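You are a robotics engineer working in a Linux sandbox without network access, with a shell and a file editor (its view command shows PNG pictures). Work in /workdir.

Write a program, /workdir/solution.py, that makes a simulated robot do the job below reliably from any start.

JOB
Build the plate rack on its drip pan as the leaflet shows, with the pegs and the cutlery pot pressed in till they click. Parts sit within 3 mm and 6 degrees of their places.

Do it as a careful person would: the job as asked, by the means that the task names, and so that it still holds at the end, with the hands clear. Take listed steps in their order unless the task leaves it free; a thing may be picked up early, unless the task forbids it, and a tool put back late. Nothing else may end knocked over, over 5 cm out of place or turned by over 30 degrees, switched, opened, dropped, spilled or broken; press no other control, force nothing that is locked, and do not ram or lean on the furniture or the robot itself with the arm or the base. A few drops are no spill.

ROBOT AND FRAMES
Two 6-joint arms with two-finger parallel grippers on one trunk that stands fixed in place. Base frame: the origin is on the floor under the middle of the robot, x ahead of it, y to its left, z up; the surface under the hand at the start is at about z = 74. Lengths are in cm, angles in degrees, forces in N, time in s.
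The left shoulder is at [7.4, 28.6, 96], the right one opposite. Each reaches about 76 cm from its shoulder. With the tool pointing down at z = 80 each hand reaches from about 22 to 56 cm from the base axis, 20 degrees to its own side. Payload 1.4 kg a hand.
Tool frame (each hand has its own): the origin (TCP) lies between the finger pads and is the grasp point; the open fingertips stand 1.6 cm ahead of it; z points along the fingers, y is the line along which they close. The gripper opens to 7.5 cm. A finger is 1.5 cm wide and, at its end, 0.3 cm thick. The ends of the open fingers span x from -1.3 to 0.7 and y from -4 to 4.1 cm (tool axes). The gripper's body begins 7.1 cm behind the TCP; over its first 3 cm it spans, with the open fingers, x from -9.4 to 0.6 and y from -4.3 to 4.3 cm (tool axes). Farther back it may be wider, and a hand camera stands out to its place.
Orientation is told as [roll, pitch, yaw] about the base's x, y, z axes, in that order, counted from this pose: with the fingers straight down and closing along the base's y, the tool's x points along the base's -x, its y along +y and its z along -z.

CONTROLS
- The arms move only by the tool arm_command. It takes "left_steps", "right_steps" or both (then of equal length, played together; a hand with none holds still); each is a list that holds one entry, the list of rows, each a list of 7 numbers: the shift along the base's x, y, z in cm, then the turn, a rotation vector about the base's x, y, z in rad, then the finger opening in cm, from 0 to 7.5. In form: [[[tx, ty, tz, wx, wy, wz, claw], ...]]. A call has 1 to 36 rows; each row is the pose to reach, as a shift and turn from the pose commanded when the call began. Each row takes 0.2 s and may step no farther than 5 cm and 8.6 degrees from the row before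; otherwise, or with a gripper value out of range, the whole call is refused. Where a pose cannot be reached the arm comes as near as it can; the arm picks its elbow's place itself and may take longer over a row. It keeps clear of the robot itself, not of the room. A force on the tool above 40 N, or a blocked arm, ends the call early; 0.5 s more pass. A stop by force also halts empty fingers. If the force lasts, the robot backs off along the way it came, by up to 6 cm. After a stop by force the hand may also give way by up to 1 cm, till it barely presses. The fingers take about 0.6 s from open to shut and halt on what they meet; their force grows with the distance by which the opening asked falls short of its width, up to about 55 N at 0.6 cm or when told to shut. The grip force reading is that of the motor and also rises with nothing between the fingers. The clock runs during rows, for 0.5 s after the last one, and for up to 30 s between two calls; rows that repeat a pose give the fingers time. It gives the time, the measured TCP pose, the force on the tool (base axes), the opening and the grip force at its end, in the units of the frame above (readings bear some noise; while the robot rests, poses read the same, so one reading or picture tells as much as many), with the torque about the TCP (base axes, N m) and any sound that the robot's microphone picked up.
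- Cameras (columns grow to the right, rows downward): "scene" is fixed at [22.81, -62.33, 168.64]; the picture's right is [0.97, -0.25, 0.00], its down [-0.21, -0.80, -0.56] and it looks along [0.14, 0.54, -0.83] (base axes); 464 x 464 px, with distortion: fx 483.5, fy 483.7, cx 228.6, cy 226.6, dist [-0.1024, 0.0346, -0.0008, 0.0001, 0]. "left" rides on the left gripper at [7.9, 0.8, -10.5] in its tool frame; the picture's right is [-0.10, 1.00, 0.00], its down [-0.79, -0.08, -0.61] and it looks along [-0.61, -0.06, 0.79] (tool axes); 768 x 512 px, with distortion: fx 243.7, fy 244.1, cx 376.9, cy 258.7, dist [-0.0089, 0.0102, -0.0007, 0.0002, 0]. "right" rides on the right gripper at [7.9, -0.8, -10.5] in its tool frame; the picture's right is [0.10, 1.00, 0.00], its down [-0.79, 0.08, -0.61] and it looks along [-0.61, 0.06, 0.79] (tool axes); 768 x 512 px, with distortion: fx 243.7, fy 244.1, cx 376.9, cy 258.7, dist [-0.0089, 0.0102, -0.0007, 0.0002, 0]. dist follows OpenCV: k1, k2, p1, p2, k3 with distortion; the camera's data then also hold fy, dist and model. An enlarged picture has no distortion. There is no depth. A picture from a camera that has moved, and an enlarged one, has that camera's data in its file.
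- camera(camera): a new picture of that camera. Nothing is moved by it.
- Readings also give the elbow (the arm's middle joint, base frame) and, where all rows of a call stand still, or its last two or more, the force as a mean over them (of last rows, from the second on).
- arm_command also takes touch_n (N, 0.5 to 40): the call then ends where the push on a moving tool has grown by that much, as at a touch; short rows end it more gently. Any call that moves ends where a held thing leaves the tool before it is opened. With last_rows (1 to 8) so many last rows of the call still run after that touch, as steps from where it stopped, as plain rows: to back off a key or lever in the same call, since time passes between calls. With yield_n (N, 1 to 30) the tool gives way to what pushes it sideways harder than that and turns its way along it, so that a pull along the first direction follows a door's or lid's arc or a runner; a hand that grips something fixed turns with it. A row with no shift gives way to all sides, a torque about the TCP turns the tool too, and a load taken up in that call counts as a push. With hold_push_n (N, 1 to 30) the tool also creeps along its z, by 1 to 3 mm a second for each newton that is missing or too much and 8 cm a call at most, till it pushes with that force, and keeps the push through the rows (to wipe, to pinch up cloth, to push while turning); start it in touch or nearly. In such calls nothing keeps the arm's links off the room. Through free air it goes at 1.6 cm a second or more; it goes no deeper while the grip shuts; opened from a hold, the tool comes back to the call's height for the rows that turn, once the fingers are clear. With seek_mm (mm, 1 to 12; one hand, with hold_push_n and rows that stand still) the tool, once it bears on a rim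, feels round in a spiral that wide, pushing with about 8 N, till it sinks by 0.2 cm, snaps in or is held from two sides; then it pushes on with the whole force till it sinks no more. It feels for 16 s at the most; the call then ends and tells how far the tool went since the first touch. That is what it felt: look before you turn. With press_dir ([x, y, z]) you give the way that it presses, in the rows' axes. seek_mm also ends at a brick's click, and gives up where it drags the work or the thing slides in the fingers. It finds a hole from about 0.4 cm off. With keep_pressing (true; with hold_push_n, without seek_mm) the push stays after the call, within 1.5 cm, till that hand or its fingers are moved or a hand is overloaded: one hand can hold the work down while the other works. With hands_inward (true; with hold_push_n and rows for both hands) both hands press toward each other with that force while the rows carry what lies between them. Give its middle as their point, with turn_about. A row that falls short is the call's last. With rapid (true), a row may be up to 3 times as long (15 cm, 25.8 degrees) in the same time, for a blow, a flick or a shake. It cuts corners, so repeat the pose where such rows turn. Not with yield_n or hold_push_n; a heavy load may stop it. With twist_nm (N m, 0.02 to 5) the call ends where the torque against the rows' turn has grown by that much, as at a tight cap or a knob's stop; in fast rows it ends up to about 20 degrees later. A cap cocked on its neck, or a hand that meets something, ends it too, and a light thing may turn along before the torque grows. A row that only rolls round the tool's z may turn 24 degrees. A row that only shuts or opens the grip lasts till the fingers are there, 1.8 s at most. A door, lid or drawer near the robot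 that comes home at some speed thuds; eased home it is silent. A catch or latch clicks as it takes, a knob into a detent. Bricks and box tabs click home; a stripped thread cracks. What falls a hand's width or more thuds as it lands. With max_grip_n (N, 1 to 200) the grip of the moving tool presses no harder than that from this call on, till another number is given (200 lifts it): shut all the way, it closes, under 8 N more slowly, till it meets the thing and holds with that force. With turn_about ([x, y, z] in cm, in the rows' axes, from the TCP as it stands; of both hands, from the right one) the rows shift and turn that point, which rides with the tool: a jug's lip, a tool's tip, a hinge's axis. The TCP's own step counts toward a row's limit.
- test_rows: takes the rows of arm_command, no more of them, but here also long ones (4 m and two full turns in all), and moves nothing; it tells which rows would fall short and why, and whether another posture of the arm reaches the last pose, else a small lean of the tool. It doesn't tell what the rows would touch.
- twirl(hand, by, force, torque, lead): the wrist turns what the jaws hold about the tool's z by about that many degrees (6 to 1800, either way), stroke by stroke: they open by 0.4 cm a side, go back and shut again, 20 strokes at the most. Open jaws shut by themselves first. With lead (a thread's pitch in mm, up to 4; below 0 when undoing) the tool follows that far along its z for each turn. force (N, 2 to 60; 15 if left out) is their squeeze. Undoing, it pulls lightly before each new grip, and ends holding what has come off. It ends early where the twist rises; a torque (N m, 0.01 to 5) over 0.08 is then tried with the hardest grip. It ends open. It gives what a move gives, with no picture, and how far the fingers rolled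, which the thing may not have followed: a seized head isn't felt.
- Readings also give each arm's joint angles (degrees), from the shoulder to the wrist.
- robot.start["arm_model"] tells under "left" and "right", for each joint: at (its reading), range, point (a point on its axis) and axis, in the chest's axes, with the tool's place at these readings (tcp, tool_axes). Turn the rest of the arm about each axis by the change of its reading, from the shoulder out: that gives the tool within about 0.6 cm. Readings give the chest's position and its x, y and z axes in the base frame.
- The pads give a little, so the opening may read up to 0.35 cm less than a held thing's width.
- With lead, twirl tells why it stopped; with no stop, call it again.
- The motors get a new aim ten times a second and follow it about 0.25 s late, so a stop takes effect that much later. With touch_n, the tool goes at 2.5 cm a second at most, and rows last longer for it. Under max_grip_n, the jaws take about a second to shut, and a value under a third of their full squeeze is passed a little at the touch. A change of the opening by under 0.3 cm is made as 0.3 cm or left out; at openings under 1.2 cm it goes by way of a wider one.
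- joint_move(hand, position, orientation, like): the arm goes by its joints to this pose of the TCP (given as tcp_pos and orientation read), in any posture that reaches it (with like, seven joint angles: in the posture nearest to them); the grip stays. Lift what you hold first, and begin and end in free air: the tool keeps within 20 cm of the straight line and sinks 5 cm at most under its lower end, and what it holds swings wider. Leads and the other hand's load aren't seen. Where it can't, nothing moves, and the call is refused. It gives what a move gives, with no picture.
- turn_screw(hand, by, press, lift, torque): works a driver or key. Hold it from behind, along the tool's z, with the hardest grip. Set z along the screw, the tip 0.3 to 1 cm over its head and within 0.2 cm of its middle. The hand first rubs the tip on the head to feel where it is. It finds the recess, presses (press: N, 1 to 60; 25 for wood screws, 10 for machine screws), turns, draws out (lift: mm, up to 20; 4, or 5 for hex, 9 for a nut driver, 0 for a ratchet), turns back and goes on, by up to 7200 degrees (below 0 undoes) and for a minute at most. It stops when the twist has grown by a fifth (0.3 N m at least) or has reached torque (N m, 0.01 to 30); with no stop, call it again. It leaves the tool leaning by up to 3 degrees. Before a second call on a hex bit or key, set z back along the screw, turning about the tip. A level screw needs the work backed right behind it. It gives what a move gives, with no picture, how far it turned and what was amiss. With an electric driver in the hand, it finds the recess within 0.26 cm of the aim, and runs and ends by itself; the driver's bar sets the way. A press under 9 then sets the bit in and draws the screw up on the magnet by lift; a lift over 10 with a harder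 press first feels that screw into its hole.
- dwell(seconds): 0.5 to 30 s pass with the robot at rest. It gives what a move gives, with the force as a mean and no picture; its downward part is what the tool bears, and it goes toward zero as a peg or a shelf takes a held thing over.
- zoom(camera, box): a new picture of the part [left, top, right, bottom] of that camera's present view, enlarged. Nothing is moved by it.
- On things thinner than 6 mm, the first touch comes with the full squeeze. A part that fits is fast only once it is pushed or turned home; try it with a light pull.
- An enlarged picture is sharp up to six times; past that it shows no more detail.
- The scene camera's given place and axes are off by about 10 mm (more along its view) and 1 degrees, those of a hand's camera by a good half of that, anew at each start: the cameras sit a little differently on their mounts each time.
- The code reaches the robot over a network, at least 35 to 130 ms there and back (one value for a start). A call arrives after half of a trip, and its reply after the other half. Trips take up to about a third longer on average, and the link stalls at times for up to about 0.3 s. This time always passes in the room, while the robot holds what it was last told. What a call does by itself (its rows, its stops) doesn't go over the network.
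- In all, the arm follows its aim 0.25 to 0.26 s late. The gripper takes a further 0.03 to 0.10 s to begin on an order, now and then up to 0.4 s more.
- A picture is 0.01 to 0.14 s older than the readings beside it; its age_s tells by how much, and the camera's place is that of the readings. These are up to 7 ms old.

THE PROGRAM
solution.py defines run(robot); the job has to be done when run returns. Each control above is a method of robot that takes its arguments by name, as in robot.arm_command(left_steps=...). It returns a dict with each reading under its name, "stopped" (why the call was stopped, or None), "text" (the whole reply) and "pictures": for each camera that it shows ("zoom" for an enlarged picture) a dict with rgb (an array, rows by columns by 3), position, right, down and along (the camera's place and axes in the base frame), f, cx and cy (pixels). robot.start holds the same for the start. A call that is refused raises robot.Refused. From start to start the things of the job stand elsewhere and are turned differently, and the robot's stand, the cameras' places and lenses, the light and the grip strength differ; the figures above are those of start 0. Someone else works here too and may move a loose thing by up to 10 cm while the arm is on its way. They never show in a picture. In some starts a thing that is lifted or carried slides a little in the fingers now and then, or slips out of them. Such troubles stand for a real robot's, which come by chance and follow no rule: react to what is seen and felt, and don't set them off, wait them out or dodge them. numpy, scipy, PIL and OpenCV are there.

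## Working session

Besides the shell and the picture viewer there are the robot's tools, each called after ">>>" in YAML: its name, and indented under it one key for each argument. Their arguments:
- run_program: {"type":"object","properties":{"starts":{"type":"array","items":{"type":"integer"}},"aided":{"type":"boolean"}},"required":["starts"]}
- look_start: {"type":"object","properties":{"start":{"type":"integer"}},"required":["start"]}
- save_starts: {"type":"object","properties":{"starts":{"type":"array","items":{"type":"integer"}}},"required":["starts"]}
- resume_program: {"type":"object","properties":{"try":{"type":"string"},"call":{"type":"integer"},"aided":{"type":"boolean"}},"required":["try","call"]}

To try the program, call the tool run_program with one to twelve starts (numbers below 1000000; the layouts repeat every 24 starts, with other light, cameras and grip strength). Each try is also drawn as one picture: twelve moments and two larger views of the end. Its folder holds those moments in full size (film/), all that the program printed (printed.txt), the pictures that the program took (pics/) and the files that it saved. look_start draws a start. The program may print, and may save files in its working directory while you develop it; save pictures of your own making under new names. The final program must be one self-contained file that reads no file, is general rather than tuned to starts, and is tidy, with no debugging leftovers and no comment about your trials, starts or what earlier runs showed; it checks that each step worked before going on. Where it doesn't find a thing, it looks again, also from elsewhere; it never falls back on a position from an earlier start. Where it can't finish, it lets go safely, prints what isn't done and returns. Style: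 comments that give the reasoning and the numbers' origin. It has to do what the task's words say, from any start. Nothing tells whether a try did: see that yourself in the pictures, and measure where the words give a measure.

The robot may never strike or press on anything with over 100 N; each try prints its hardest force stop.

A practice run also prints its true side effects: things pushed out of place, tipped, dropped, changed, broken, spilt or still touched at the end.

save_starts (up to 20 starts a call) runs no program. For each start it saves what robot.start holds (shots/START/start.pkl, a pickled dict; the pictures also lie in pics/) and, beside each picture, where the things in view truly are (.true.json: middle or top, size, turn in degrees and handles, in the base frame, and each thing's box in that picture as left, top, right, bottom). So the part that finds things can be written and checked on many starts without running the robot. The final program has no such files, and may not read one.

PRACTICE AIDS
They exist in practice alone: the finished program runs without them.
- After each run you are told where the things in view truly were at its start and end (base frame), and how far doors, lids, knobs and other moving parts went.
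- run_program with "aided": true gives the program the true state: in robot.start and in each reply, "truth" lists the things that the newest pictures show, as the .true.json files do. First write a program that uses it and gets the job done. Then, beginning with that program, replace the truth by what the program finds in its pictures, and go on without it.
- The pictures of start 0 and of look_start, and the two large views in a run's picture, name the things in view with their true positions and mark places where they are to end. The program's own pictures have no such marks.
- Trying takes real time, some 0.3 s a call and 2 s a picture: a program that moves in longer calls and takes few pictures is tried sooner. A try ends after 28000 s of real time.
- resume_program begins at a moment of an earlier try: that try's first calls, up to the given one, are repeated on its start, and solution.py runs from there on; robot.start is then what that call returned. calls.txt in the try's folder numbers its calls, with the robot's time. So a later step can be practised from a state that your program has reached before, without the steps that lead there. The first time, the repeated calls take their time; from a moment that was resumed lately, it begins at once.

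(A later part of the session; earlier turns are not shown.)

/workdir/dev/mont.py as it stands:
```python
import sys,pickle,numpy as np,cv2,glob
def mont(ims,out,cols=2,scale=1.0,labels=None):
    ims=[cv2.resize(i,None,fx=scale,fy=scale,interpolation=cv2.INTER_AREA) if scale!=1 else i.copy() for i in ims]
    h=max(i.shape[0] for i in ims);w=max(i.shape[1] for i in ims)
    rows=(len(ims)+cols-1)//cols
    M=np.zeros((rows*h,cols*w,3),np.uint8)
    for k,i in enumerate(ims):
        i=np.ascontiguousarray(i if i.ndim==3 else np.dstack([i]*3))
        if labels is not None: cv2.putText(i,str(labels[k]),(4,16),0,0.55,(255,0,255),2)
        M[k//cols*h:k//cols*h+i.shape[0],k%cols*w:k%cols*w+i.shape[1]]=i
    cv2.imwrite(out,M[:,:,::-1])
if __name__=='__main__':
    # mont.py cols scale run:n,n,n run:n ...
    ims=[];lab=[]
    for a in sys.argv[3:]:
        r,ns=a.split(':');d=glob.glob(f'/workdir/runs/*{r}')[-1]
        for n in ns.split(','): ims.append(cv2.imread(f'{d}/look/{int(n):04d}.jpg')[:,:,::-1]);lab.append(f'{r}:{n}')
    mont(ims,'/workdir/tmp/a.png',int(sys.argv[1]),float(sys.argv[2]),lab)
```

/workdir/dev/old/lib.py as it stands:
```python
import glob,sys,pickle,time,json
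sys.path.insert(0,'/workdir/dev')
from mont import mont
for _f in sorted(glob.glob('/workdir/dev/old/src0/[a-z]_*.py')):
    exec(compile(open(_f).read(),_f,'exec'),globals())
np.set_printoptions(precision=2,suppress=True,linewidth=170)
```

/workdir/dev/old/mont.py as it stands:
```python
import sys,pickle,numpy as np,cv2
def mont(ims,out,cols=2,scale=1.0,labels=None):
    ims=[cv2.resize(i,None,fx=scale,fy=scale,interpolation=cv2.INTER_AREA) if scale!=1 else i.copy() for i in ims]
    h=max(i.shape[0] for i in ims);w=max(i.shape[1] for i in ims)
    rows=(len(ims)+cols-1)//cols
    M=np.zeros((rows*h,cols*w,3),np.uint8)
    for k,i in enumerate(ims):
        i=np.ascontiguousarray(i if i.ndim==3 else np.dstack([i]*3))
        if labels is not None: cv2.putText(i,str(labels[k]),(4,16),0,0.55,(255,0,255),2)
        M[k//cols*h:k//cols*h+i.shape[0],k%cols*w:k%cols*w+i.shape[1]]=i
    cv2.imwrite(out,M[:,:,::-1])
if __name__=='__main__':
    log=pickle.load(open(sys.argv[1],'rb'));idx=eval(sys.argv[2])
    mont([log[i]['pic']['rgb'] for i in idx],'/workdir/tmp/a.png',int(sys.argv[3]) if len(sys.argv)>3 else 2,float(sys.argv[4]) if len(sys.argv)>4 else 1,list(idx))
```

```bash
cd /workdir && cat src/i_find.py src/j_job.py
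```

```text
# ---------------------------------------------------------------------------------------------
# Finding a thing whose place is unknown
# ---------------------------------------------------------------------------------------------

TABLE_LOW, TABLE_HIGH = np.array([8, -70]), np.array([82, 86])  # all that the arms can get at
PLAN_LEVEL, PLAN_SCALE = TABLE_Z + 1.8, 8  # plans are drawn for the height of a rail, at 8 pixels a cm
ON_SOMETHING = TABLE_Z + 0.4               # midway between the table and a board
CONVINCING = 0.40                          # things rate 0.55 to 0.8 where they are, and under 0.4 elsewhere


class Look:
    """What a kind of thing is sought by: its resting pose and how unsure that is (in its own axes),
    the outline that shows from above at one height, and the turns that this outline cannot tell."""

    def __init__(self, rest, cov, rows, turns=(0,), sweep=180, least=0.3):
        self.rest, self.cov, self.rows, self.turns, self.sweep, self.least = rest, cov, rows, turns, sweep, least


def top_rows(kind, z):
    rows = SHAPES[kind].outline(np.array([0, 0, 1000.0]))
    return rows[(abs(rows[:, 2] - z) < 0.01) & (abs(rows[:, 5]) < 0.1)]


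def lying(radius, length):
    """A round part on its side, with its axis along x."""
    return pose((-length / 2, 0, ON_SOMETHING + radius), turn([0, math.pi / 2, 0]))


def peg_look(length):
    rows = [stroke([(0, side * PEG_RADIUS, 0), (0, side * PEG_RADIUS, length)], (0, side, 0)) for side in (-1, 1)]
    rows += [stroke([(0, -0.5, z), (0, 0.5, z)], (0, 0, z), spacing=0.2) for z in (-0.6, length)]
    return Look(lying(PEG_RADIUS, length), spread((1.5, 0.5, 0.8), (3, 6, 0.1)), np.vstack(rows), (0, 180))


FLAT = spread((0.6, 0.6, 0.02), (0.02, 0.02, 2))
LOOKS = {
    "pan": Look(pose(TABLE_Z * UP), FLAT, top_rows("pan", PAN_RIM)),
    "stand": Look(pose(TABLE_Z * UP), FLAT, top_rows("stand", BOARD[2]), sweep=360),
    "foot": Look(pose(ON_SOMETHING * UP), spread(0.5, (10, 2, 2)), top_rows("foot", FOOT[2])),
    "plain rail": Look(pose(ON_SOMETHING * UP), spread(0.5, (6, 2, 2)), top_rows("plain rail", RAIL[2])),
    "green rail": Look(pose(ON_SOMETHING * UP), spread(0.5, (6, 2, 2)), top_rows("plain rail", RAIL[2]), (0, 180)),
    "pot": Look(lying(POT_RADIUS, POT_HEIGHT), spread((0.4, 0.8, 0.8), (12, 3, 0.1)), None, range(0, 360, 20), least=0.07),
    **{kind: peg_look(height) for kind, height in PEG_HEIGHT.items()},
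}


def plan_of(view, things):
    """The view as from a camera in the same place that looks straight down, so that a flat outline
    looks alike wherever it lies. The known things are masked, except the flat ones that others lie on."""
    foot = view.eye[:2, 3]
    low, high = np.maximum(TABLE_LOW, foot.round() - 48), np.minimum(TABLE_HIGH, foot.round() + 48)
    x, y = np.meshgrid(np.arange(low[0], high[0], 1 / PLAN_SCALE), np.arange(high[1], low[1], -1 / PLAN_SCALE))
    pixels = view.project(np.dstack([x, y, 0 * x + PLAN_LEVEL]))
    plan = View({"rgb": view.sample(pixels, view.rgb), "f": PLAN_SCALE * (view.eye[2, 3] - PLAN_LEVEL),
                 "cx": PLAN_SCALE * (foot[0] - low[0]), "cy": PLAN_SCALE * (high[1] - foot[1])},
                pose(view.eye[:3, 3], np.diag([1, -1, -1])))
    plan.faint, plan.covered = view.faint, np.uint8(~view.shows(pixels))
    corners = np.array(list(itertools.product((-1, 1), repeat=3)))
    for thing in things:
        for middle, half in zip(thing.shape.middles, thing.shape.halves):
            points = apply(thing.pose, middle + corners * (half + 0.15))
            if half[2] > 0.5 and points[:, 2].max() < view.eye[2, 3] - 3:
                cv2.fillConvexPoly(plan.covered, cv2.convexHull(plan.project(points).astype(np.int32)), 1)
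    return plan


def outline_scores(look, plan, yaws):
    """How well the outline meets edges, for each yaw and every fourth pixel. What is masked gets
    the score of plain clutter, so that a thing is neither lost nor made up there."""
    maps, pad, clutter = plan.edge_maps(4), 25 * PLAN_SCALE // 2, 64
    height, width = maps.shape[1:]
    maps = np.pad(np.where(plan.covered[::2, ::2], np.uint8(clutter), maps), ((0, 0), (pad, pad), (pad, pad)),
                  constant_values=clutter)
    rows = look.rows[::len(look.rows) // 110 + 1]
    scores = np.zeros((len(yaws), height // 2, width // 2), np.float32)
    for score, yaw in zip(scores, yaws):
        at, normal, _, _ = plan.lay_out(rows, pose((*plan.eye[:2, 3], 0), yawed(yaw)) @ look.rest)
        for layer, (x, y) in zip(edge_bins(normal), np.round((at - plan.centre) / 2).astype(int).clip(-pad, pad) + pad):
            score += maps[layer, y:y + height:2, x:x + width:2]
    return scores / (255 * len(rows))


def dot_scores(plan):
    """How thickly small dark dots lie, for every fourth pixel: the pot is known by its holes."""
    light = cv2.GaussianBlur(plan.lab[..., 0], (0, 0), 0.7)
    xx, yy, xy = (cv2.Sobel(light, -1, *order, scale=0.25) for order in ((2, 0), (0, 2), (1, 1)))
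    hollow = np.maximum(0, (xx + yy) / 2 - np.hypot((xx - yy) / 2, xy)) ** 2 * (plan.covered == 0)
    return cv2.GaussianBlur(hollow / (hollow + 4), (0, 0), 1.5 * PLAN_SCALE)[None, ::4, ::4]


def sightings(look, plan, count):
    """The best few spots in the plan, as scores and poses on the floor."""
    yaws = np.arange(0, look.sweep, 3.0)
    scores = dot_scores(plan) if look.rows is None else outline_scores(look, plan, yaws)
    level = apply(look.rest, (0, 0, 0) if look.rows is None else look.rows[0, :3])[2]
    peaks = np.argwhere(scores == ndimage.maximum_filter(scores, (7, 5, 5), mode="wrap"))
    return [(scores[k, y, x], pose((*plan.on_level((4 * x + 0.5, 4 * y + 0.5), level)[:2], 0), yawed(yaws[k])))
            for k, y, x in peaks[np.argsort(-scores[tuple(peaks.T)])[:count]]]


def replay(views):
    """Each view in turn, while its arm is thought of as being where it took it."""
    for view in views:
        arm, now = view.arm, view.arm.q
        arm.q = view.q
        arm.unsettle(0)
        view.eye = arm.eye
        yield view
        arm.q = now
        arm.unsettle(0)


def is_green(thing, view):
    """By the hue of its top: bare wood has 70 to 100 degrees in Lab, the green rail about 175."""
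    pixels = view.project(apply(thing.frame, np.linspace((-13, 0.9, RAIL[2]), (13, 0.9, RAIL[2]), 40)))
    shown = view.shows(pixels)
    return shown.any() and yaw_of(np.median(view.sample(pixels[:, None], view.lab)[shown, 0, 1:], 0) @ yawed(45)[:2, :2]) % 360 > 90


def rating(world, thing, views):
    """Fit the thing in the first view and, if it shows there, in the rest. Tells how well its
    outline and its marks meet edges; a thing of which little shows rates lower."""
    if not all([world.see(thing, view) for view in replay(views[:1])]):
        return 0
    if "rail" in thing.kind and is_green(thing, views[0]) != ("green" in thing.kind):
        return 0
    fits = [thing.last_fit]
    for view in replay(views[1:]):
        world.see(thing, view)
        fits += [thing.last_fit] if thing.last_fit else []
    others = Room([(other.shape, other.pose) for other in world.things if other is not thing])
    balls = thing.shape.balls()
    sunk = others.distance(apply(thing.frame, 0.6 * thing.shape.middles[:1]))[0] < -0.1
    if sunk or (others.distance(apply(thing.frame, balls[:, :3])) - balls[:, 3]).min() > BOARD[2] + 0.7:
        return 0  # nothing lies inside another thing, or floats higher than a board would hold it
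    met, marked = np.concatenate([fit.met for fit in fits]), np.concatenate([fit.marked for fit in fits])
    marked = marked if marked.any() else ~marked
    return math.sqrt(met.sum() / (len(met) + 30) * met[marked].sum() / (marked.sum() + 10))


def candidates(world, look, views):
    """Distinct spots, the likeliest first, each with the view that showed it and the three nearest others."""
    seen = [(score, spot, view) for view in replay(views) for score, spot in sightings(look, plan_of(view, world.things), 5)]
    taken = []
    for score, spot, view in sorted(seen, key=lambda sighting: -sighting[0]):
        if score > look.least and sum(norm(spot[:2, 3] - other[:2, 3]) < 2.5 and abs(spot[:2, 0] @ other[:2, 1]) < 0.12 for other in taken) < 2:
            taken.append(spot)
            middle = spot[:3, 3] + PLAN_LEVEL * UP
            others = [other for other in views if other is not view and other.shows(other.project(middle), 20)]
            yield spot, [view] + sorted(others, key=lambda other: norm(other.eye[:3, 3] - middle))[:3]


def find(world, thing, views):
    """Enter the thing where the views show its kind best; tells whether they do show it."""
    look, before, best = LOOKS[thing.kind], world.state(), (CONVINCING, None, views)
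    for count, (spot, order) in enumerate(itertools.islice(candidates(world, look, views), 12), 1):
        for yaw in look.turns:
            thing.frame = frame = spot @ pose(rotation=yawed(yaw)) @ look.rest
            world.enter(thing, in_axes(frame) @ look.cov @ in_axes(frame).T + spread((0.5, 0.5, 0), 0))
            value = rating(world, thing, order)
            if value > best[0]:
                best = (value, world.state(), order)
            world.revert(before)
        if best[1] and count * len(look.turns) >= 6:
            break
    world.revert(best[1] or before)
    for view in replay([view for view in views if view not in best[2]]):
        world.see(thing, view)
    return best[1] is not None


# ---------------------------------------------------------------------------------------------
# The two arms at the table: looking, travelling, taking and passing things
# ---------------------------------------------------------------------------------------------

LEAFLET = Shape(plain=[((-30, 5, 16), (54, 10, 34))])  # with room for its spread, in a frame that leans back
LEAFLET_AT = pose((0, 20, 0), turn([-0.38, 0, 0]))     # from the peg stand
CHEST = Shape(plain=[((0, 0, 84.5), (28, 90, 11))])
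# Moves that may have gone unseen: of a part between the pads (tool axes), and of one that lies about.
# A thing that was moved farther than that counts as missing and is sought anew.
SLIDE = spread((0.6, 0.05, 0.6), (0.5, 5, 0.5))
NUDGE = spread((0.4, 0.4, 0.05), (0.3, 0.3, 2))
# Poses, in a thing's own frame, at which it looks much the same: a hole or a pin farther on, or end for end.
BY_HOLES = [pose((x, 0, 0)) for x in (-9.75, -4.75, 4.75, 9.75)]
LOOKALIKES = {"foot": [pose((x, 0, 0)) for x in PIN_X[::2]], "plain rail": BY_HOLES,
              "green rail": BY_HOLES + [pose(rotation=yawed(180))], "pot": [pose(POT_HEIGHT * UP, turn([math.pi, 0, 0]))],
              "pan": BY_HOLES[1:3] + [pose((0, y, 0)) for y in PIN_X[::2]]}
# Places to look from, mirrored for the two arms: degrees inward about the shoulder, radius, height,
# lean, and degrees that the camera glances inward. Each spot of the table shows from two or more.
STATIONS = [(35, 27, 100, 12, 0), (45, 30, 93, 20, -30), (40, 35, 101, 25, 20), (35, 24, 97, -12, 0), (15, 35, 101, 25, -25),
            (5, 27, 100, 12, 0), (-10, 22, 97, -12, 0), (-15, 35, 101, 25, 25), (-40, 35, 101, 25, 0), (-45, 24, 97, -5, 0)]


def between_pads(thing, cov):
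    """A covariance in the axes of the tool that holds the thing, put into the thing's own."""
    return in_axes(thing.frame).T @ cov @ in_axes(thing.frame)


def framing(thing):
    return WIDE if thing.kind == "foot" or "rail" in thing.kind else CLOSE


class Bench:
    def __init__(self, robot):
        self.world = World()
        self.arms = [Arm(robot, side, self.world) for side in ("left", "right")]
        self.pan, self.stand = Thing("pan"), Thing("stand")
        self.kit = [self.pan, self.stand] + [Thing(kind) for kind in ("green rail", "plain rail", "plain rail", "foot", "foot", "pot")]
        self.view, self.surveys = None, 0

    def other(self, arm):
        return self.arms[arm is self.arms[0]]

    def held(self, arm):
        return next((thing for thing in self.world.things if thing.holder is arm), None)

    def room(self, *solids, without=None):
        """All that stands on the table, and any further solids."""
        solids += tuple((thing.shape, thing.frame) for thing in self.world.things if not thing.holder and thing is not without)
        leaflet = [(LEAFLET, self.stand.frame @ LEAFLET_AT)] if self.stand.frame is not None else []
        return Room([*solids, *leaflet, (CHEST, pose())])

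    def surroundings(self, arm):
        """The room with the other arm in it, and the balls of this hand and its load."""
        other, load, balls = self.other(arm), self.held(arm), hand_balls(max(arm.width, arm.opening))
        if load:
            own = load.shape.balls()
            balls = np.r_[balls, np.c_[apply(load.frame, own[:, :3]), own[:, 3]]]
        return self.room(arm_solid(other, other.tool, other.width)), balls

    def travel(self, arm, goal, pace=3.5):
        room, balls = self.surroundings(arm)
        arm.follow(room.route(arm, goal, balls), pace)

    def first_free(self, arm, tools, wanted):
        """The first of the tool poses that is in reach and has the wanted clearance, or None."""
        (room, balls), tools = self.surroundings(arm), np.array(tools)
        good = np.isfinite(strain(arm, tools)) & (room.clearance(arm, tools, balls) > wanted)
        return tools[good.argmax()] if good.any() else None

    def park(self, arm):
        way = math.copysign(55, arm.linkage.base[1])
        goal = tool_pose(arm.linkage.base + yawed(way) @ [27, 0, 3], way, 10)
        if norm(gap(goal, arm.tool)) > 6:
            self.travel(arm, goal)

    # -- Looking

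    def look(self, arm, box, watched=(), fingers=False):
        """Take a picture and learn from all that shows in it; returns what did. The fixtures come
        first, as they tell where the camera is. The watched things may have been moved a little."""
        world, load, astray = self.world, self.held(arm), {thing: NUDGE for thing in watched}
        if load and not HANDLING[load.kind].fills(arm.width):
            raise Missing([load])
        self.view = view = arm.picture(box)
        if fingers:
            world.see_fingers(view)
        view.cover_gripper(arm.mount, arm.width, 0.2)
        if load:
            world.loosen([load], spread(0.015, 0.1))
            astray[load] = between_pads(load, SLIDE)
        order, seen = [thing for thing in world.things if thing.holder in (None, arm)], []
        for thing in order:
            thing.last_fit = None
        # One part of the rack may show a single edge and be fitted to the wrong one, so first all count together.
        if self.pan in order and self.pan.riders:
            if world.see(self.pan, view, astray.pop(self.pan, None), self.pan.riders):
                seen.append(self.pan)
            else:
                order = [thing for thing in order if thing not in (self.pan, *self.pan.riders)]
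        order.sort(key=lambda thing: (thing not in (self.pan, self.stand), thing is load))
        seen += [thing for thing in order if world.see(thing, view, astray.get(thing))]
        view.eye = arm.eye
        return seen

    def confirm(self, arm, box, *things):
        """Look, and if need be again with less trust in the arm, before giving up on the things' places."""
        for box in (box, WIDE):
            seen = self.look(arm, box, things)
            if all(thing in seen for thing in things):
                return
            arm.unsettle(0.3, 3)
        raise Missing([thing for thing in things if thing not in seen])

    def rule_out_lookalikes(self, thing):
        if thing.kind in LOOKALIKES and self.world.swap_if_better(thing, self.view, LOOKALIKES[thing.kind]):
            raise Failed(f"the {thing.kind} lies otherwise than it seemed")

    def lose(self, thing):
        for member in (thing, *thing.riders):
            self.world.forget(member)
        thing.sought = False

    def survey(self):
        """Look at all of the table, each time from slightly other places. Returns the views,
        and gives up on the places of the things that mostly didn't show where they should."""
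        views, verdicts, aside = [], {thing: [] for thing in self.world.things}, (0, 9, -9)[self.surveys % 3]
        for arm in self.arms:
            self.park(self.other(arm))
            inward = -math.copysign(1, arm.linkage.base[1])
            arm.opening = arm.opening if self.held(arm) else FULL_OPEN
            for count, (azimuth, radius, z, lean, glance) in enumerate(STATIONS):
                x, y, _ = arm.linkage.base + yawed(inward * (azimuth + aside)) @ [radius + abs(aside) / 3, 0, 0]
                tool = self.first_free(arm, [tool_pose([x, y, z + up], inward * (azimuth + glance), lean) for up in (0, 4)], 2.5)
                if tool is not None:
                    self.travel(arm, tool)
                    seen = self.look(arm, WIDE, fingers=not self.surveys and count < 3)
                    views.append(self.view)
                    for thing in verdicts:
                        verdicts[thing] += [thing in seen] if thing.last_fit and not thing.holder else []
        self.surveys += 1
        for thing, shown in verdicts.items():
            if len(shown) > 2 and np.mean(shown) < 0.3 and thing not in self.pan.riders:
                self.lose(thing)
        return views

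    # -- Taking and passing

    def close_on(self, arm, thing, grasp, lying=True):
        """From back along the fingers, go in by sight and shut them on the thing."""
        how = HANDLING[thing.kind]
        arm.opening = how.opening
        self.travel(arm, backed(thing.frame @ grasp, BACK))
        self.confirm(arm, WIDE, thing)
        if lying:
            self.rule_out_lookalikes(thing)
        arm.settle(backed(thing.frame @ grasp, BACK), 0.4)
        if not arm.line(thing.frame @ grasp):
            raise Failed(f"the {thing.kind} is out of the {arm.side} arm's reach")
        self.confirm(arm, framing(thing), thing)
        arm.settle(thing.frame @ grasp, 0.17)
        arm.grip(0)
        if not how.fills(arm.width):
            raise Missing([thing])

    def take(self, arm, thing):
        """The thing now rides with the hand. The pads have centred it and squared it to themselves."""
        self.world.hand_over(thing, arm)
        self.world.loosen([thing], between_pads(thing, spread((0.08, 0.3, 0.08), (2, 0.7, 2))))

    def pick(self, arm, thing, grasp):
        self.park(self.other(arm))
        self.close_on(arm, thing, grasp)
        thing.origin = thing.frame
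        self.take(arm, thing)
        arm.line(raised(arm.tool, LIFT))
        self.confirm(arm, framing(thing), thing)

    def pass_over(self, thing, meeting, grasp):
        giver, taker = thing.holder, self.other(thing.holder)
        self.travel(giver, meeting)
        self.confirm(giver, framing(thing), thing)
        self.world.hand_over(thing, None)
        try:
            self.close_on(taker, thing, grasp, lying=False)
        except Failed:
            self.world.hand_over(thing, giver)
            raise
        self.take(taker, thing)
        giver.grip(HANDLING[thing.kind].opening)
        giver.line(backed(giver.tool, BACK))
        self.park(giver)
        self.confirm(taker, framing(thing), thing)

    def descend(self, thing, frame, reach):
        """Aim the held thing at a pose and then ever lower, by `reach` at most, till it is held up: till
        the arm trails by more than friction explains, or pushes. A harder push would bend the wrist."""
        arm, idle = thing.holder, thing.holder.force[2]
        for depth in np.arange(0, reach, 0.33):
            arm.steer(raised(frame, -depth) @ inv(thing.frame), free=False)
            if thing.pose[2, 3] > frame[2, 3] - depth + 0.45 or arm.force[2] > idle + 7:
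                break
        arm.unsettle(0.5, 2)

    def let_go(self, thing):
        arm = thing.holder
        self.world.hand_over(thing, None)
        self.world.loosen([thing], spread(0.12, 1))
        arm.grip(HANDLING[thing.kind].opening)
        arm.unsettle(0, 1.5)
        arm.line(backed(arm.tool, BACK))

    def set_down(self, thing):
        """Put a held thing back where it was taken from, or else on the nearest free spot."""
        arm, balls = thing.holder, thing.shape.balls()
        lowest = (apply(thing.pose, balls[:, :3])[:, 2] - balls[:, 3]).min()
        spots = [pose((x, y, TABLE_Z - lowest)) @ thing.pose
                 for x, y in sorted(itertools.product(range(-20, 21, 4), repeat=2), key=norm)]
        tools = raised(np.r_[thing.origin @ HANDLING[thing.kind].spins, spots], LIFT) @ inv(thing.frame)
        tool = self.first_free(arm, tools, 1.0)
        if tool is None:
            raise Failed(f"there is no room to set the {thing.kind} down")
        rest = raised(tool, -LIFT) @ thing.frame
        self.travel(arm, tool)
        self.look(arm, framing(thing))
        self.descend(thing, raised(rest, 1.8), 3)
        self.let_go(thing)

    def onward(self, giver, kind, grasp, finish, again):
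        """The best way to pass a part to the other hand, and if need be and `again` back once more,
        given each arm's cost to finish with each grasp: its cost, meeting pose and the taker's grasp."""
        how, taker = HANDLING[kind], self.other(giver)
        cost, meetings = takeovers(giver, taker, kind, grasp)
        least, rest = cost.min((0, 2)), finish[taker].copy()
        if again and np.isinf(least + rest).all():
            for k in np.argsort(least)[:min(8, np.isfinite(least).sum())]:
                rest[k] = self.onward(taker, kind, how.grasps[k], finish, False)[0]
        cost += rest[:, None]
        for m, k, s in zip(*np.unravel_index(np.argsort(cost, None)[:min(30, np.isfinite(cost).sum())], cost.shape)):
            frame, theirs = meetings[m] @ inv(grasp), how.spins[s] @ how.grasps[k]
            tools = np.array([frame @ theirs, backed(frame @ theirs, BACK), meetings[m], backed(meetings[m], BACK)])
            room, hand = self.room(arm_solid(giver, meetings[m], how.opening)), hand_balls(how.opening)
            if (room.clearance(taker, tools[:2], hand).min() > 0.3 and self.room().clearance(giver, tools[2:], hand).min() > 2
                    and self.room().distance(np.r_[riding(tools[0], hand), apply(frame, SHAPES[kind].balls()[:, :3])]).min() > 4):
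                return cost[m, k, s], meetings[m], theirs
        return np.inf, None, None
```

```bash
cd /workdir && cat src/k_rack.py; cat dev/lg dev/lib.py
```

```text
# ---------------------------------------------------------------------------------------------
# Building the rack
# ---------------------------------------------------------------------------------------------

HOVER = 0.45                                  # cm over the mouth at which a part is lined up
FORCES = (7, 12, 16, 19, 22, 25, 29, 33)      # N; the task gives 6 to 30 for a push fit
# Offsets (cm, along and across the view) for further tries at a hole; its chamfer catches 1.5 mm.
TRIES = [(0, 0), (0, 0), (0, 0.16), (0, -0.16), (0.16, 0), (-0.16, 0), (0, 0),
         (0.2, 0.2), (-0.2, -0.2), (0.2, -0.2), (-0.2, 0.2)]
ATTEMPTS = 7                                  # at one place, counting those that a moved or slipped part spoils
TOLERANCE = 0.3                               # cm, from the task


class Place:
    """Where a part belongs, as a pose in the pan's frame, and the places that it rests on. It meets
    the mouth of its pocket or hole at `mouth` cm over its seat, with the given points of its own."""

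    def __init__(self, name, kind, local, bases=()):
        self.name, self.kind, self.local, self.bases, self.thing = name, kind, local, bases, None
        self.pressed = len(bases) == 1
        self.mouth, self.points = [(LUG_HEIGHT, [(-8, 0, 0), (8, 0, 0)]), (TENON, [(0, 0, -TENON)]),
                                   (PIN_HEIGHT, [(-PIN_HOLE_X, 0, 0), (PIN_HOLE_X, 0, 0)])][len(bases)]


def leaflet_places(pan, stand):
    """The leaflet's steps 2 to 8 in order. In a row the far pegs go first, so none is reached over."""
    feet = [Place(f"{side} foot", "foot", pose((x, 0, PAN_FLOOR), yawed(90)))
            for side, x in (("left", -PIN_HOLE_X), ("right", PIN_HOLE_X))]
    rails = [Place(f"{row} rail", kind, pose((0, y, PAN_FLOOR + FOOT[2])), feet)
             for row, kind, y in zip(("back", "middle", "front"), ("plain rail", "plain rail", "green rail"), PIN_X[::-1])]
    pressed = []
    for rail, kind, holes in zip(rails + rails[2:], ("long peg", "long peg", "short peg", "pot"),
                                 (PEG_HOLE_X, PEG_HOLE_X, PEG_HOLE_X[:3], PEG_HOLE_X[3:])):
        row = [Place(f"{kind} in hole {PEG_HOLE_X.index(x) + 1} of the {rail.name}", kind, rail.local @ pose((x, 0, RAIL[2])), [rail])
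               for x in holes]
        pressed += sorted(row, key=lambda place: -norm((pan @ place.local)[:3, 3] - stand))
    return feet + rails + pressed


class Job(Bench):
    def __init__(self, robot):
        super().__init__(robot)
        self.slots, self.places, self.doubtful = list(STAND_SLOTS), [], []

    # -- Where things are and where they go

    def lost(self):
        return [thing for thing in self.kit if thing not in self.world.things and thing not in self.pan.riders]

    def stock(self, kind):
        """The parts of a kind that are to be had, as things or as slots of the stand, with their poses."""
        loose = [(thing, thing.pose) for thing in self.world.things if thing.kind == kind and thing not in self.pan.riders]
        return loose or [(slot, self.stand.frame @ pose((*slot[1], COLLAR_TOP))) for slot in self.slots if slot[0] == kind]

    def gather(self, kind=None):
        """Search the table for the things whose places are unknown. What stays hidden is sought
        again, from elsewhere, if it is a fixture or if no other part of this kind is left."""
        for _ in range(3):
            if not any(thing in (self.pan, self.stand) or not thing.sought or thing.kind == kind and not self.stock(kind)
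                       for thing in self.lost()):
                return
            views = self.survey()
            for thing in self.lost():
                before, thing.sought = thing.frame, True
                if not self.still_in_collar(thing, views) and find(self.world, thing, views) and thing is self.pan:
                    self.orient_pan(before)
        for fixture in set(self.lost()) & {self.pan, self.stand}:
            raise Failed(f"the {fixture.kind} cannot be found")

    def still_in_collar(self, thing, views):
        if thing.collar is None or self.stand in self.lost():
            return False
        before = self.world.state()
        self.world.spawn(thing, self.stand, thing.collar, spread(0.04, 1))
        if sum(self.world.see(thing, view) for view in replay(views)) < 3:
            self.world.revert(before)
        return thing in self.world.things

    def orient_pan(self, before):
        """The pan looks the same both ways round. The green rail goes on the side of the arm that
        fetches the short pegs, or stays where it is, and what was built rides along."""
        ways = [self.pan.frame, self.pan.frame @ pose(rotation=yawed(180))]
        holes = [(x, PIN_X[0], 0) for x in PEG_HOLE_X[:3]]
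        self.pan.frame = min(ways, key=lambda way: -way[:3, 0] @ before[:3, 0] if self.pan.riders
                             else norm(apply(way, holes) - self.arms[1].linkage.base).max())
        for rider in self.pan.riders:
            self.world.spawn(rider, self.pan, inv(before) @ rider.frame, spread((0.12, 0.12, 0.02), 0.4))

    def goal(self, place, height=0.0):
        """The pose for a part at this height over its seat, going by the parts that it rests on."""
        asked = [base.thing.frame @ inv(base.local) @ place.local for base in place.bases] or [self.pan.frame @ place.local]
        frame = asked[0]
        if len(asked) == 2:
            left, right = (apply(frame, point) for frame, point in zip(asked, place.points))
            frame = pose((left + right) / 2, yawed(yaw_of(right - left)))
        return raised(aligned(frame, 2, UP), height)

    def offsets(self, place, thing):
        return apply(thing.pose, place.points) - apply(self.goal(place), place.points)

    def height(self, place, thing):
        return self.offsets(place, thing)[:, 2].max()

    # -- Getting a part into a hand that can fit it

    def finishing(self, place, without=None):
        """For each arm, the cost of fitting a part with each grasp."""
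        how, room = HANDLING[place.kind], self.room(without=without)
        return {arm: stances(arm, room, place.kind, self.goal(place), how.grasps)[0] + how.fitting for arm in self.arms}

    def choose(self, place):
        """The arm, the part and the grasp that serve this place best."""
        how, stock = HANDLING[place.kind], self.stock(place.kind)
        finish, options = self.finishing(place, stock[0][0] if len(stock) == 1 else None), []
        for arm, (source, frame) in itertools.product(self.arms, stock):
            costs, spins = stances(arm, self.room(), place.kind, frame, how.grasps)
            options += [(costs[k] + how.carrying[k], finish[arm][k], arm, source, spins[k] @ how.grasps[k])
                        for k in np.flatnonzero(np.isfinite(costs))]
        if not options:
            raise Failed(f"no hand can get at a {place.kind}")
        # Plans with a hand-over take long to work out, so only the easiest grasps are followed up.
        options.sort(key=lambda option: option[0])
        best = min(options, key=lambda option: sum(option[:2]))
        for batch, again, beyond in ((options[:8], False, 2 * HAND_OVER), (options[8:30], False, np.inf), (options[:8], True, np.inf)):
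            for cost, _, arm, source, grasp in batch:
                if sum(best[:2]) >= beyond:
                    rest = self.onward(arm, place.kind, grasp, finish, again)[0]
                    best = min(best, (cost, rest, arm, source, grasp), key=lambda option: sum(option[:2]))
        if np.isinf(best[1]):
            raise Failed(f"no grasp serves for the {place.name}")
        arm, source, grasp = best[2:]
        return arm, source if isinstance(source, Thing) else self.single_out(source), grasp

    def single_out(self, slot):
        """A peg that is about to be taken becomes a thing of its own."""
        self.slots.remove(slot)
        self.stand.shape = stand_shape(self.slots)
        peg = Thing(slot[0])
        peg.collar = pose((*slot[1], COLLAR_TOP))
        self.kit.append(peg)
        return self.world.spawn(peg, self.stand, peg.collar, spread(0.04, 1))

    def fetch(self, place):
        """A part for this place, held so that it can be fitted, and its frame turned to suit."""
        thing = next((thing for thing in self.world.things if thing.holder), None)
        if not thing:
            arm, thing, grasp = self.choose(place)
            self.pick(arm, thing, grasp)
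        how = HANDLING[place.kind]
        for _ in range(3):
            grasp = inv(thing.frame)
            cost, spins = stances(thing.holder, self.room(), place.kind, self.goal(place), grasp[None], 0.5)
            if np.isfinite(cost[0]) and how.fits(grasp):
                thing.frame = thing.frame @ inv(spins[0])
                return thing
            cost, meeting, theirs = self.onward(thing.holder, place.kind, grasp, self.finishing(place), True)
            if np.isinf(cost):
                break
            self.pass_over(thing, meeting, theirs)
        self.set_down(thing)
        raise Failed(f"the {place.kind} could not be brought to its place as it was held")

    # -- Fitting it

    def look_at(self, place, thing):
        """Look at the part together with what it goes on."""
        self.confirm(thing.holder, framing(thing), thing, self.pan, *[base.thing for base in place.bases if place.pressed])

    def line_up(self, place, thing, aside):
        """Bring the part over the mouth, by sight. Each step lands 0.6 mm off by chance, so the demand eases."""
        for within in (0.07, 0.1, 0.1, 0.12, 0.15, 0.2):
            self.look_at(place, thing)
            over = pose(aside) @ self.goal(place, place.mouth + HOVER)
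            if norm((apply(thing.pose, place.points) - apply(over, place.points)) * [1, 1, 0.25]).max() < within:
                return
            thing.holder.steer(over @ inv(thing.frame))

    def lower(self, place, thing, aside):
        """Tells whether the part went in: a loose one to its seat, a pressed one some way past the mouth."""
        self.descend(thing, pose(aside) @ self.goal(place, place.mouth - 0.5), place.mouth + 0.5)
        self.look_at(place, thing)
        return thing.holder.clicks > 0 or self.height(place, thing) < (place.mouth - 0.15 if place.pressed else 0.28)

    def press(self, place, thing, hardest):
        """Push harder and harder, keeping the part upright over its hole. Tells whether it clicked,
        or was seen to drop onto its seat; the push ends early if it turns out to stand on the rim."""
        arm, start = thing.holder, self.height(place, thing)

        def home():
            return arm.clicks > 0 or self.height(place, thing) < min(0.25, start - 0.6)

        try:
            for force in FORCES:
                if home() or force > hardest or self.height(place, thing) > place.mouth:
                    break
                arm.push(self.goal(place, self.height(place, thing)) @ inv(thing.frame), force, thing.pose[:3, 3])
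                arm.unsettle(0.7, 2)
                if not arm.clicks:
                    self.world.loosen([thing], between_pads(thing, spread((0.05, 0.02, 0.05), (0.2, 1.5, 0.2))))
                    self.look(arm, CLOSE)
        except Failed as trouble:
            print(f"{place.name}: {trouble}")
        done, height = home(), self.height(place, thing)
        arm.push(self.goal(place, min(0, height) if done else height) @ inv(thing.frame), 0, thing.pose[:3, 3])
        return done

    def back_off(self, place, thing):
        """The part stood on the rim. That tells how far from the camera it is, which pictures tell poorly."""
        arm, offsets = thing.holder, self.offsets(place, thing)
        point, short = apply(thing.pose, place.points)[offsets[:, 2].argmax()], place.mouth - offsets[:, 2].max()
        self.world.loosen([thing], between_pads(thing, SLIDE / 16))
        if abs(short) < 0.6:
            self.world.assume(thing, place.bases[0].thing if place.pressed else self.pan, point, [short], 0.08 ** 2, axes=[2])
        self.jostle()
        arm.steer(raised(arm.tool, place.mouth + HOVER - self.offsets(place, thing)[:, 2].min()))

    def jostle(self):
        """A touch may have moved the pan, and each part within its play."""
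        self.world.loosen([self.pan, *self.pan.riders], spread((0.04, 0.04, 0), (0, 0, 0.15)))
        for rider in self.pan.riders:
            self.world.loosen([rider], spread((0.03, 0.03, 0.01), 0.1))

    def fit(self, place, thing):
        arm, held = thing.holder, inv(thing.frame)
        inward = unit((arm.linkage.base - self.goal(place)[:3, 3]) * [1, 1, 0])
        above = [pose(back * inward) @ self.goal(place, up) @ held for up, back in ((7, 0), (7, 3), (6, 6), (4.5, 2))]
        start = self.first_free(arm, above, 1.5)
        self.travel(arm, self.goal(place, LIFT) @ held if start is None else start)
        self.confirm(arm, WIDE, thing, self.pan)
        if len(self.pan.riders) > 2:
            self.rule_out_lookalikes(self.pan)
        self.travel(arm, self.goal(place, place.mouth + HOVER + 0.1) @ inv(thing.frame), 1.5)
        arm.clicks = 0
        for count, (along, across) in enumerate(TRIES):
            aside = yawed(yaw_of(thing.pose[:3, 3] - arm.eye[:3, 3])) @ [along, across, 0]
            self.line_up(place, thing, aside)
            # The full push is held back at first: on the rim it would only shift the rack.
            hardest = FORCES[-1 if count > 1 or place.kind == "pot" else -3]
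            if self.lower(place, thing, aside) and (not place.pressed or self.press(place, thing, hardest)):
                break
            self.back_off(place, thing)
        else:
            raise Failed(f"the {place.name} does not go in")
        try:
            self.let_go(thing)
        finally:
            self.jostle()
            if place.pressed:
                self.fasten(place, thing)
        if not place.pressed:
            self.accept(place, thing, arm)

    def accept(self, place, thing, arm):
        """A loose part that is seen to lie in its place rides with the pan from now on."""
        self.confirm(arm, WIDE, thing)
        miss = self.offsets(place, thing)
        if abs(miss[:, 2]).max() > 0.25 or norm(miss).max() > TOLERANCE + 0.1:
            raise Failed(f"the {place.name} is not seated")
        play = in_axes(thing.frame) @ spread((0.12, 0.1, 0.04), (0.3, 0.15, 0.6)) @ in_axes(thing.frame).T
        self.world.assume(thing, self.pan, thing.frame[:3, 3], gap(self.goal(place), thing.frame), play)
        self.pan.riders.append(thing)
        place.thing = thing

    def fasten(self, place, thing):
        """A part that has clicked in is one piece with its rail."""
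        rail = place.bases[0]
        self.world.forget(thing)
        self.kit.remove(thing)
        rail.thing.shape = rail.thing.shape.bearing(thing.shape, *(inv(rail.local) @ place.local)[:3, 3])
        place.thing = thing

    # -- The whole

    def recover(self, trouble, put_back):
        """Get the hands clear, and give up on the places of what has gone missing or left a hand."""
        lost = [thing for thing in getattr(trouble, "things", ()) if not thing.holder]
        for arm in self.arms:
            load = self.held(arm)
            if load and HANDLING[load.kind].fills(arm.width):
                self.world.loosen([load], between_pads(load, 4 * SLIDE))
            elif load:
                lost.append(load)
        for thing in {self.pan if thing in self.pan.riders else thing for thing in lost}:
            self.lose(thing)
        for arm in sorted(self.arms, key=lambda arm: self.held(arm) is not None):
            arm.load = np.zeros(6)
            if not self.held(arm) and arm.opening < 1:
                arm.grip(min(FULL_OPEN, arm.width + 2))
            room, balls = self.surroundings(arm)
            if room.clearance(arm, arm.tool[None], balls)[0] < 2 or arm.tool[2, 3] < TABLE_Z + 18:
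                arm.line(raised(arm.tool, LIFT) if self.held(arm) else backed(arm.tool, BACK))
        for load in filter(None, map(self.held, self.arms if put_back else ())):
            self.set_down(load)

    def insist(self, name, action, times):
        """Try an action up to so many times, clearing up after each failure. Tells whether it worked.
        A part that keeps failing is put back, to be looked at and taken anew."""
        trouble = None
        for count in range(times):
            try:
                if trouble:
                    self.recover(trouble, put_back=count % 3 == 0)
                action()
                return True
            except (Failed, self.arms[0].robot.Refused) as error:
                trouble = error
                print(f"{name}: {trouble}")
        return False

    def plan(self):
        self.gather()
        self.places = leaflet_places(self.pan.frame, self.arms[1].linkage.base)

    def fill(self, place):
        if not place.thing:
            self.gather(place.kind)
            self.fit(place, self.fetch(place))

    def clear_off(self):
        """Set down what is still held and take the hands away."""
        if any(map(self.held, self.arms)) or not all(place.thing for place in self.places):
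            self.recover(None, put_back=True)
        for arm in self.arms:
            self.park(arm)

    def inspect(self):
        """From above and from both sides: does each part show in its place, with the hands off?"""
        shown = set()
        for arm in self.arms:
            toward = (self.pan.frame[:3, 3] - arm.linkage.base) * [1, 1, 0]
            tool = self.first_free(arm, [tool_pose(self.pan.frame[:3, 3] - back * unit(toward) + 24 * UP, yaw_of(toward), lean)
                                         for back, lean in ((0, 0), (5, 12), (10, 25), (15, 35))], 2.5)
            if tool is not None:
                self.travel(arm, tool)
                self.jostle()
                seen = self.look(arm, WIDE, [self.pan])
                shown.update(place for place in self.places if self.sits(place, seen))
                self.park(arm)
        self.doubtful = [place for place in self.places if place not in shown]

    def sits(self, place, seen):
        if not place.pressed:
            return place.thing in seen and norm(self.offsets(place, place.thing)).max() < TOLERANCE
        part = Thing(place.kind, self.goal(place))
        fit = self.view.fit(self.world.outline(self.view, part), part.frame, spread(0.05, 1))
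        return fit is not None and fit.support > ENOUGH


def run(robot):
    job = Job(robot)
    built = job.insist("looking round", job.plan, 3) and all(
        job.insist(place.name, lambda: job.fill(place), ATTEMPTS) for place in job.places)
    if not job.insist("clearing off", job.clear_off, 3):
        print("Not done: the hands could not be taken clear.")
    if not built:
        print("Not done:", ", ".join(place.name for place in job.places if not place.thing) or "the whole rack")
    elif not job.insist("the last look", job.inspect, 2) or job.doubtful:
        print("All parts were fitted, but not seen in place at the end:", ", ".join(place.name for place in job.doubtful) or "the rack")
    else:
        print("The rack is built.")
#!/bin/bash
# lg run [from [to]] : compact log
awk -v a=${2:-0} -v b=${3:-99999} '{ if (match($0,/\[[0-9]+\]/)) n=substr($0,RSTART+1,RLENGTH-2)+0; if (n>=a && n<=b) print }' /workdir/runs/*$1/log.txt | cut -c1-190
import glob,sys,pickle,time,json,io,os
sys.path.insert(0,'/workdir/dev')
from mont import mont
for _f in sorted(glob.glob('/workdir/src/[a-z]_*.py')):
    exec(compile(open(_f).read(),_f,'exec'),globals())
np.set_printoptions(precision=2,suppress=True,linewidth=190)
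def loads(b, robot=None):
    class U(pickle.Unpickler):
        def persistent_load(s, p): return {'tap': lambda: robot, 'view': lambda: None, 'class': lambda: globals()[p[1]], 'shape': lambda: SHAPES[p[1]]}[p[0]]()
    return U(io.BytesIO(b)).load()
def rundir(r): return sorted(glob.glob(f'/workdir/runs/*{r}'))[-1]
def shot(r,n):
    D=pickle.load(open(f'{rundir(r)}/look/{n:04d}.pkl','rb'));D['pic']['rgb']=cv2.imdecode(D['pic']['rgb'],1);return D
```

```bash
cd /workdir && cat dev/build.py dev/dbg.py; ls dev; cat dev/tap.py 2>/dev/null | head -200
```

```text
import sys,glob
src=''.join(open(f).read() for f in sorted(glob.glob('/workdir/src/[a-z]_*.py')))
mode=sys.argv[1];opt=dict(a.split('=',1) for a in sys.argv[2:]);opt={k:int(v) if v.isdigit() else v for k,v in opt.items()}
if 'resume' in opt: opt['resume']=glob.glob('/workdir/'+opt['resume'])[0]
if mode!='final':
    src+=open('/workdir/dev/hooks.py').read()+f'OPT={opt!r}\n'
open('/workdir/solution.py','w').write(src);compile(src,'s','exec');print(mode,len(src.splitlines()),'lines',opt)
from lib import *
def draw(world,view,things=None):
    im=view.rgb.copy()
    for t in things or world.things:
        rows=world.outline(view,t)(t.pose)
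        for p in view.project(apply(t.pose,rows[:,:3])): cv2.circle(im,tuple(int(x) for x in np.round(p*4)),3,(255,0,0) if t.holder else (0,0,255),-1,cv2.LINE_AA,2)
    return im
def truth_things(truth):
    out=[];pegs=[]
    for t in truth:
        n=t['name'];c=np.array(t['centre']);k={'drip pan':'pan','rack foot':'foot'}.get(n,n)
        if 'peg' in k: pegs.append((k,c,t['yaw']));continue
        h={'pan':.7,'foot':1.85}.get(k,.9)
        out.append((k,pose(c-[0,0,h],yawed(t['yaw']+(90 if k=='foot' else 0))),t['tilt']))
    L=np.array([c for k,c,_ in pegs if k=='long peg'])
    if len(L)==8:
        u=np.linalg.svd(L[:,:2]-L[:,:2].mean(0))[2][0];u=u*-np.sign(u[1]);R=yawed(yaw_of(u))
        out.append(('stand',pose(np.r_[L[:,:2].mean(0),74]-R@[0,9.375,0],R),0))
    return out
def deg(s): return s*[1,1,1,57.3,57.3,57.3]
__pycache__
build.py
calls.py
crop.py
dbg.py
exp_build1.py
exp_press1.py
exp_step.py
exp_survey.py
harness.py
hooks.py
layouts.py
lg
lib.py
mont.py
old
scan.py
surv.py
t_find.py
```

```bash
cd /workdir && dev/lg 016_start9 0 115
```

```text
[0] t0 survey
  [3] look l 
  [5] look l 
  [7] look l 
  [9] look l 
  [11] look l 
  [13] look l 
  [15] look l 
  [17] look l 
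  [19] look l 
  [21] look l 
  [23] look r 
  [25] look r 
  [27] look r 
  [29] look r 
  [31] look r 
  [33] look r 
  [35] look r 
  [37] look r 
  [39] look r 
  [41] look r 
   survey -> ..  
  find pan True [42.9 14.3 74. ]z[0. 0. 1.] yaw 167 cpu 7
  find stand True [ 45.4 -17.4  74. ]z[ 0. -0.  1.] yaw -93 cpu 12
  find green rail True [51.7 67.  74.4]z[0.01 0.12 0.99] yaw -1 cpu 6
  find plain rail True [44.6 52.7 74.8]z[-0.  0.  1.] yaw 174 cpu 6
  find plain rail True [45.1 58.3 75. ]z[ 0.   -0.04  1.  ] yaw 174 cpu 6
  find foot True [51.3 33.4 74.2]z[ 0.01 -0.02  1.  ] yaw 174 cpu 7
  find foot True [39.4 42.7 74.5]z[ 0.01 -0.02  1.  ] yaw 174 cpu 6
  find pot True [ 44.  -23.3  77.7]z[ 0.2  -0.98 -0.01] yaw 114 cpu 3
[41] t48 fetch left foot
[41] t48 choose left foot
   choose -> (left foot [0.  0.  2.2]z[-0.17  0.   -0.98])  
[41] t48 pick left foot [0.  0.  2.2]z[-0.17  0.   -0.98]
  [44] look l pa+33/42:0.24 st-39/31:0.33 gr+54/54:0.28 pl+65/51:0.17 pl+62/46:0.10 fo+68/70:0.09 fo+50/47:0.24
  [45] steer [-0.5   0.13 -0.09] -> [-0.04  0.02 -0.  ] F [1.3 0.5 1. ] play 0.14
  [47] look l pa+35/38:0.33 st-32/32:0.49 gr+59/51:0.23 pl+68/65:0.06 pl+66/61:0.04 fo+71/71:0.05 fo+51/34:0.08
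  [50] look l pa+39/46:0.13 st-35/23:0.25 gr+66/60:0.11 pl+64/64:0.02 pl+70/62:0.01 fo+61/53:0.06 fo*+55/48:0.32
   pick -> None inhand [ 0.    0.01 -0.24  0.01  1.93 -0.73] w 2.35 
   fetch -> foot  
[50] t89 fit left foot foot
  [52] look l pa-56/66:0.58 st+55/46:0.26 po+79/79:0.21 fo*+58/57:0.06
  [53] look l pa+60/68:0.63 st-40/24:0.34 po+42/42:0.19 fo*+58/54:0.04
  [55] look l pa+51/70:0.26 st+35/33:0.22 po+50/50:0.27 fo*+59/54:0.02
  [56] steer [ 0.3   0.22 -0.06] -> [ 0.03  0.08 -0.08] F [ 2.2 -0.4 -1.7] play 0.14
  [57] look l pa+57/74:0.13 st-34/31:0.06 po+51/51:0.17 fo*+57/53:0.01
  [58] steer [ 0.1   0.25 -0.1 ] -> [-0.06 -0.   -0.  ] F [ 1.2 -0.3 -2.7] play 0.14
  [59] look l pa+59/74:0.05 st-34/30:0.06 po+49/49:0.22 fo*+58/51:0.01
  [60] steer [ 0.02  0.19 -0.03] -> [-0.06 -0.03  0.01] F [ 2.4  0.2 -0.8] play 0.14
  [61] look l pa+61/76:0.06 st-34/31:0.17 po+52/52:0.10 fo*+59/51:0.02
  [62] steer [ 0.02  0.19 -0.02] -> [-0.13 -0.02  0.  ] F [ 2.  -0.5 -2.1] play 0.14
  [63] look l pa+60/74:0.04 st-33/29:0.23 po+40/40:0.03 fo*+59/52:0.01
  [64] steer [-0.06  0.16 -0.03] -> [ 0.08 -0.16  0.11] F [-1.7  1.2  0.2] play 0.14
  [65] look l pa+60/76:0.07 st-34/30:0.16 po+45/45:0.08 fo*+60/51:0.00
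   line_up -> None [[0.19, -0.02, 1.12], [0.16, -0.01, 1.08]] tilt 0.4 F [-1.7  1.2  0.2] 
  [66] steer* [ 0.17 -0.    1.05] -> [ 0.05 -0.06  0.21] F [-0.2 -1.   3.8] play 0.14
  [67] steer* [ 0.05 -0.06  0.54] -> [-0.01 -0.04  0.24] F [-1.7 -1.4  4.8] play 0.02
  [68] steer* [-0.01 -0.04  0.57] -> [-0.04 -0.05  0.4 ] F [-3.2 -0.2 16.9] play -0.01
  [69] look l pa+60/73:0.11 st-24/26:0.23 fo*+62/56:0.14
   lower -> True [[0.01, 0.13, -0.38], [0.01, 0.12, 0.08]] tilt 1.7 F [-3.2 -0.2 16.9] 
  [70] STOP/SOUND stopped in row 1 (left hand): the force on the tool passed its limit at 40 N (the readings are from after the stop); the commanded pose is now the measured one []
[70] t109 recover the left arm stopped: stopped in row 1 (left hand): the force on the tool passed its limit at 40 N (the readings are from after the stop); the commanded pose is now the mea
[71] t111 fetch left foot
[71] t111 choose left foot
   choose -> (left foot [0.  0.  2.2]z[-0.17  0.   -0.98])  
[71] t111 pick left foot [0.  0.  2.2]z[-0.17  0.   -0.98]
  [73] look l pa+45/54:0.23 st+59/59:0.47 pl+62/36:0.37 pl+71/36:0.21 fo+49/52:0.13
  [75] look l pa+42/49:0.10 pl+64/42:0.02 fo+65/47:0.06
  [78] look l pa+51/60:0.17 pl+68/47:0.13 fo*+71/65:0.23
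   pick -> None inhand [ 0.09 -0.    0.18  0.07  0.09 -0.03] w 2.32 
   fetch -> foot  
[78] t120 fit left foot foot
  [80] look l pa+54/64:0.43 st-42/28:0.40 fo+72/72:0.40 fo*+63/62:0.05
  [81] STOP/SOUND stopped in row 6 (left hand): the force on the tool passed its limit at 44 N (the readings are from after the stop); the commanded pose is now the measured one []
[81] t127 recover the left arm stopped: stopped in row 6 (left hand): the force on the tool passed its limit at 44 N (the readings are from after the stop); the commanded pose is now the mea
[82] t128 fetch left foot
   fetch -> foot  
[82] t128 fit left foot foot
  [84] look l pa+56/67:0.22 st-40/28:0.38 fo+74/74:0.09 po+65/65:0.11 fo*+53/45:0.12
  [85] STOP/SOUND stopped in row 6 (left hand): the force on the tool passed its limit at 45 N (the readings are from after the stop); the commanded pose is now the measured one []
[85] t132 recover the left arm stopped: stopped in row 6 (left hand): the force on the tool passed its limit at 45 N (the readings are from after the stop); the commanded pose is now the mea
[86] t133 set_down foot
  [88] look l pa+56/66:0.08 st-49/49:0.50 pl+71/50:0.14 fo*+70/60:0.15
  [89] steer* [ 0.09 -0.18  1.46] -> [ 0.05 -0.04  0.12] F [-1.6  0.3 -0.2] play 0.14
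  [90] steer* [ 0.05 -0.04  0.45] -> [ 0.03 -0.    0.18] F [-1.1 -0.3  1.3] play 0.06
  [91] steer* [ 0.03 -0.    0.51] -> [0.04 0.01 0.16] F [0.1 0.6 0.1] play 0.04
  [92] steer* [0.04 0.01 0.49] -> [0.04 0.02 0.13] F [ 0.2 -0.3  0.4] play 0.00
  [93] steer* [0.04 0.02 0.46] -> [0.   0.01 0.13] F [0.  1.3 0.9] play 0.07
  [94] steer* [0.   0.01 0.46] -> [-0.01  0.02  0.13] F [-0.3  0.6 -0.1] play 0.05
  [95] steer* [-0.01  0.02  0.46] -> [-0.01  0.04  0.1 ] F [-3.5 -0.5  0.2] play 0.07
  [96] steer* [-0.01  0.04  0.43] -> [-0.    0.04  0.34] F [-2.8  0.5  3.6] play 0.12
  [97] steer* [-0.    0.04  0.67] -> [0.01 0.04 0.55] F [-6.2 -0.1  7.2] play 0.04
[99] t152 fetch left foot
[99] t152 choose left foot
   choose -> (left foot [0.  0.  2.2]z[-0.17  0.   -0.98])  
[99] t152 pick left foot [0.  0.  2.2]z[-0.17  0.   -0.98]
  [101] look l pa+52/65:0.20 st+57/57:0.42 pl+71/59:0.08 pl+74/41:0.02 fo+59/56:0.24
  [103] look l pa+37/44:0.13 pl+62/43:0.09 fo+70/60:0.09
  [104] steer [ 0.04 -0.07  0.2 ] -> [-0.12 -0.05 -0.11] F [ 3.5 -0.4 -0.8] play -0.11
  [105] steer [-0.12 -0.05 -0.11] -> [ 0.04  0.02 -0.05] F [-1.4  0.6 -0.7] play -0.14
  [108] look l pa+49/57:0.06 pl+71/55:0.08 pl+80/80:0.06 fo*+71/65:0.10
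   pick -> None inhand [-0.05 -0.   -0.07  0.21  0.16  0.31] w 2.32 
   fetch -> foot  
[108] t160 fit left foot foot
  [110] look l pa+63/73:0.28 st-19/17:0.12 fo+69/69:0.05 fo*+66/57:0.03
  [111] STOP/SOUND stopped in row 7 (left hand): the force on the tool passed its limit at 50 N (the readings are from after the stop); the commanded pose is now the measured one []
[111] t167 recover the left arm stopped: stopped in row 7 (left hand): the force on the tool passed its limit at 50 N (the readings are from after the stop); the commanded pose is now the me
[112] t169 fetch left foot
   fetch -> foot  
[112] t169 fit left foot foot
  [114] look l pa+64/73:0.11 st-20/17:0.11 fo+73/73:0.06 fo*+61/50:0.09
  [115] STOP/SOUND stopped in row 7 (left hand): the force on the tool passed its limit at 48 N (the readings are from after the stop); the commanded pose is now the measured one []
[115] t173 recover the left arm stopped: stopped in row 7 (left hand): the force on the tool passed its limit at 48 N (the readings are from after the stop); the commanded pose is now the me
```

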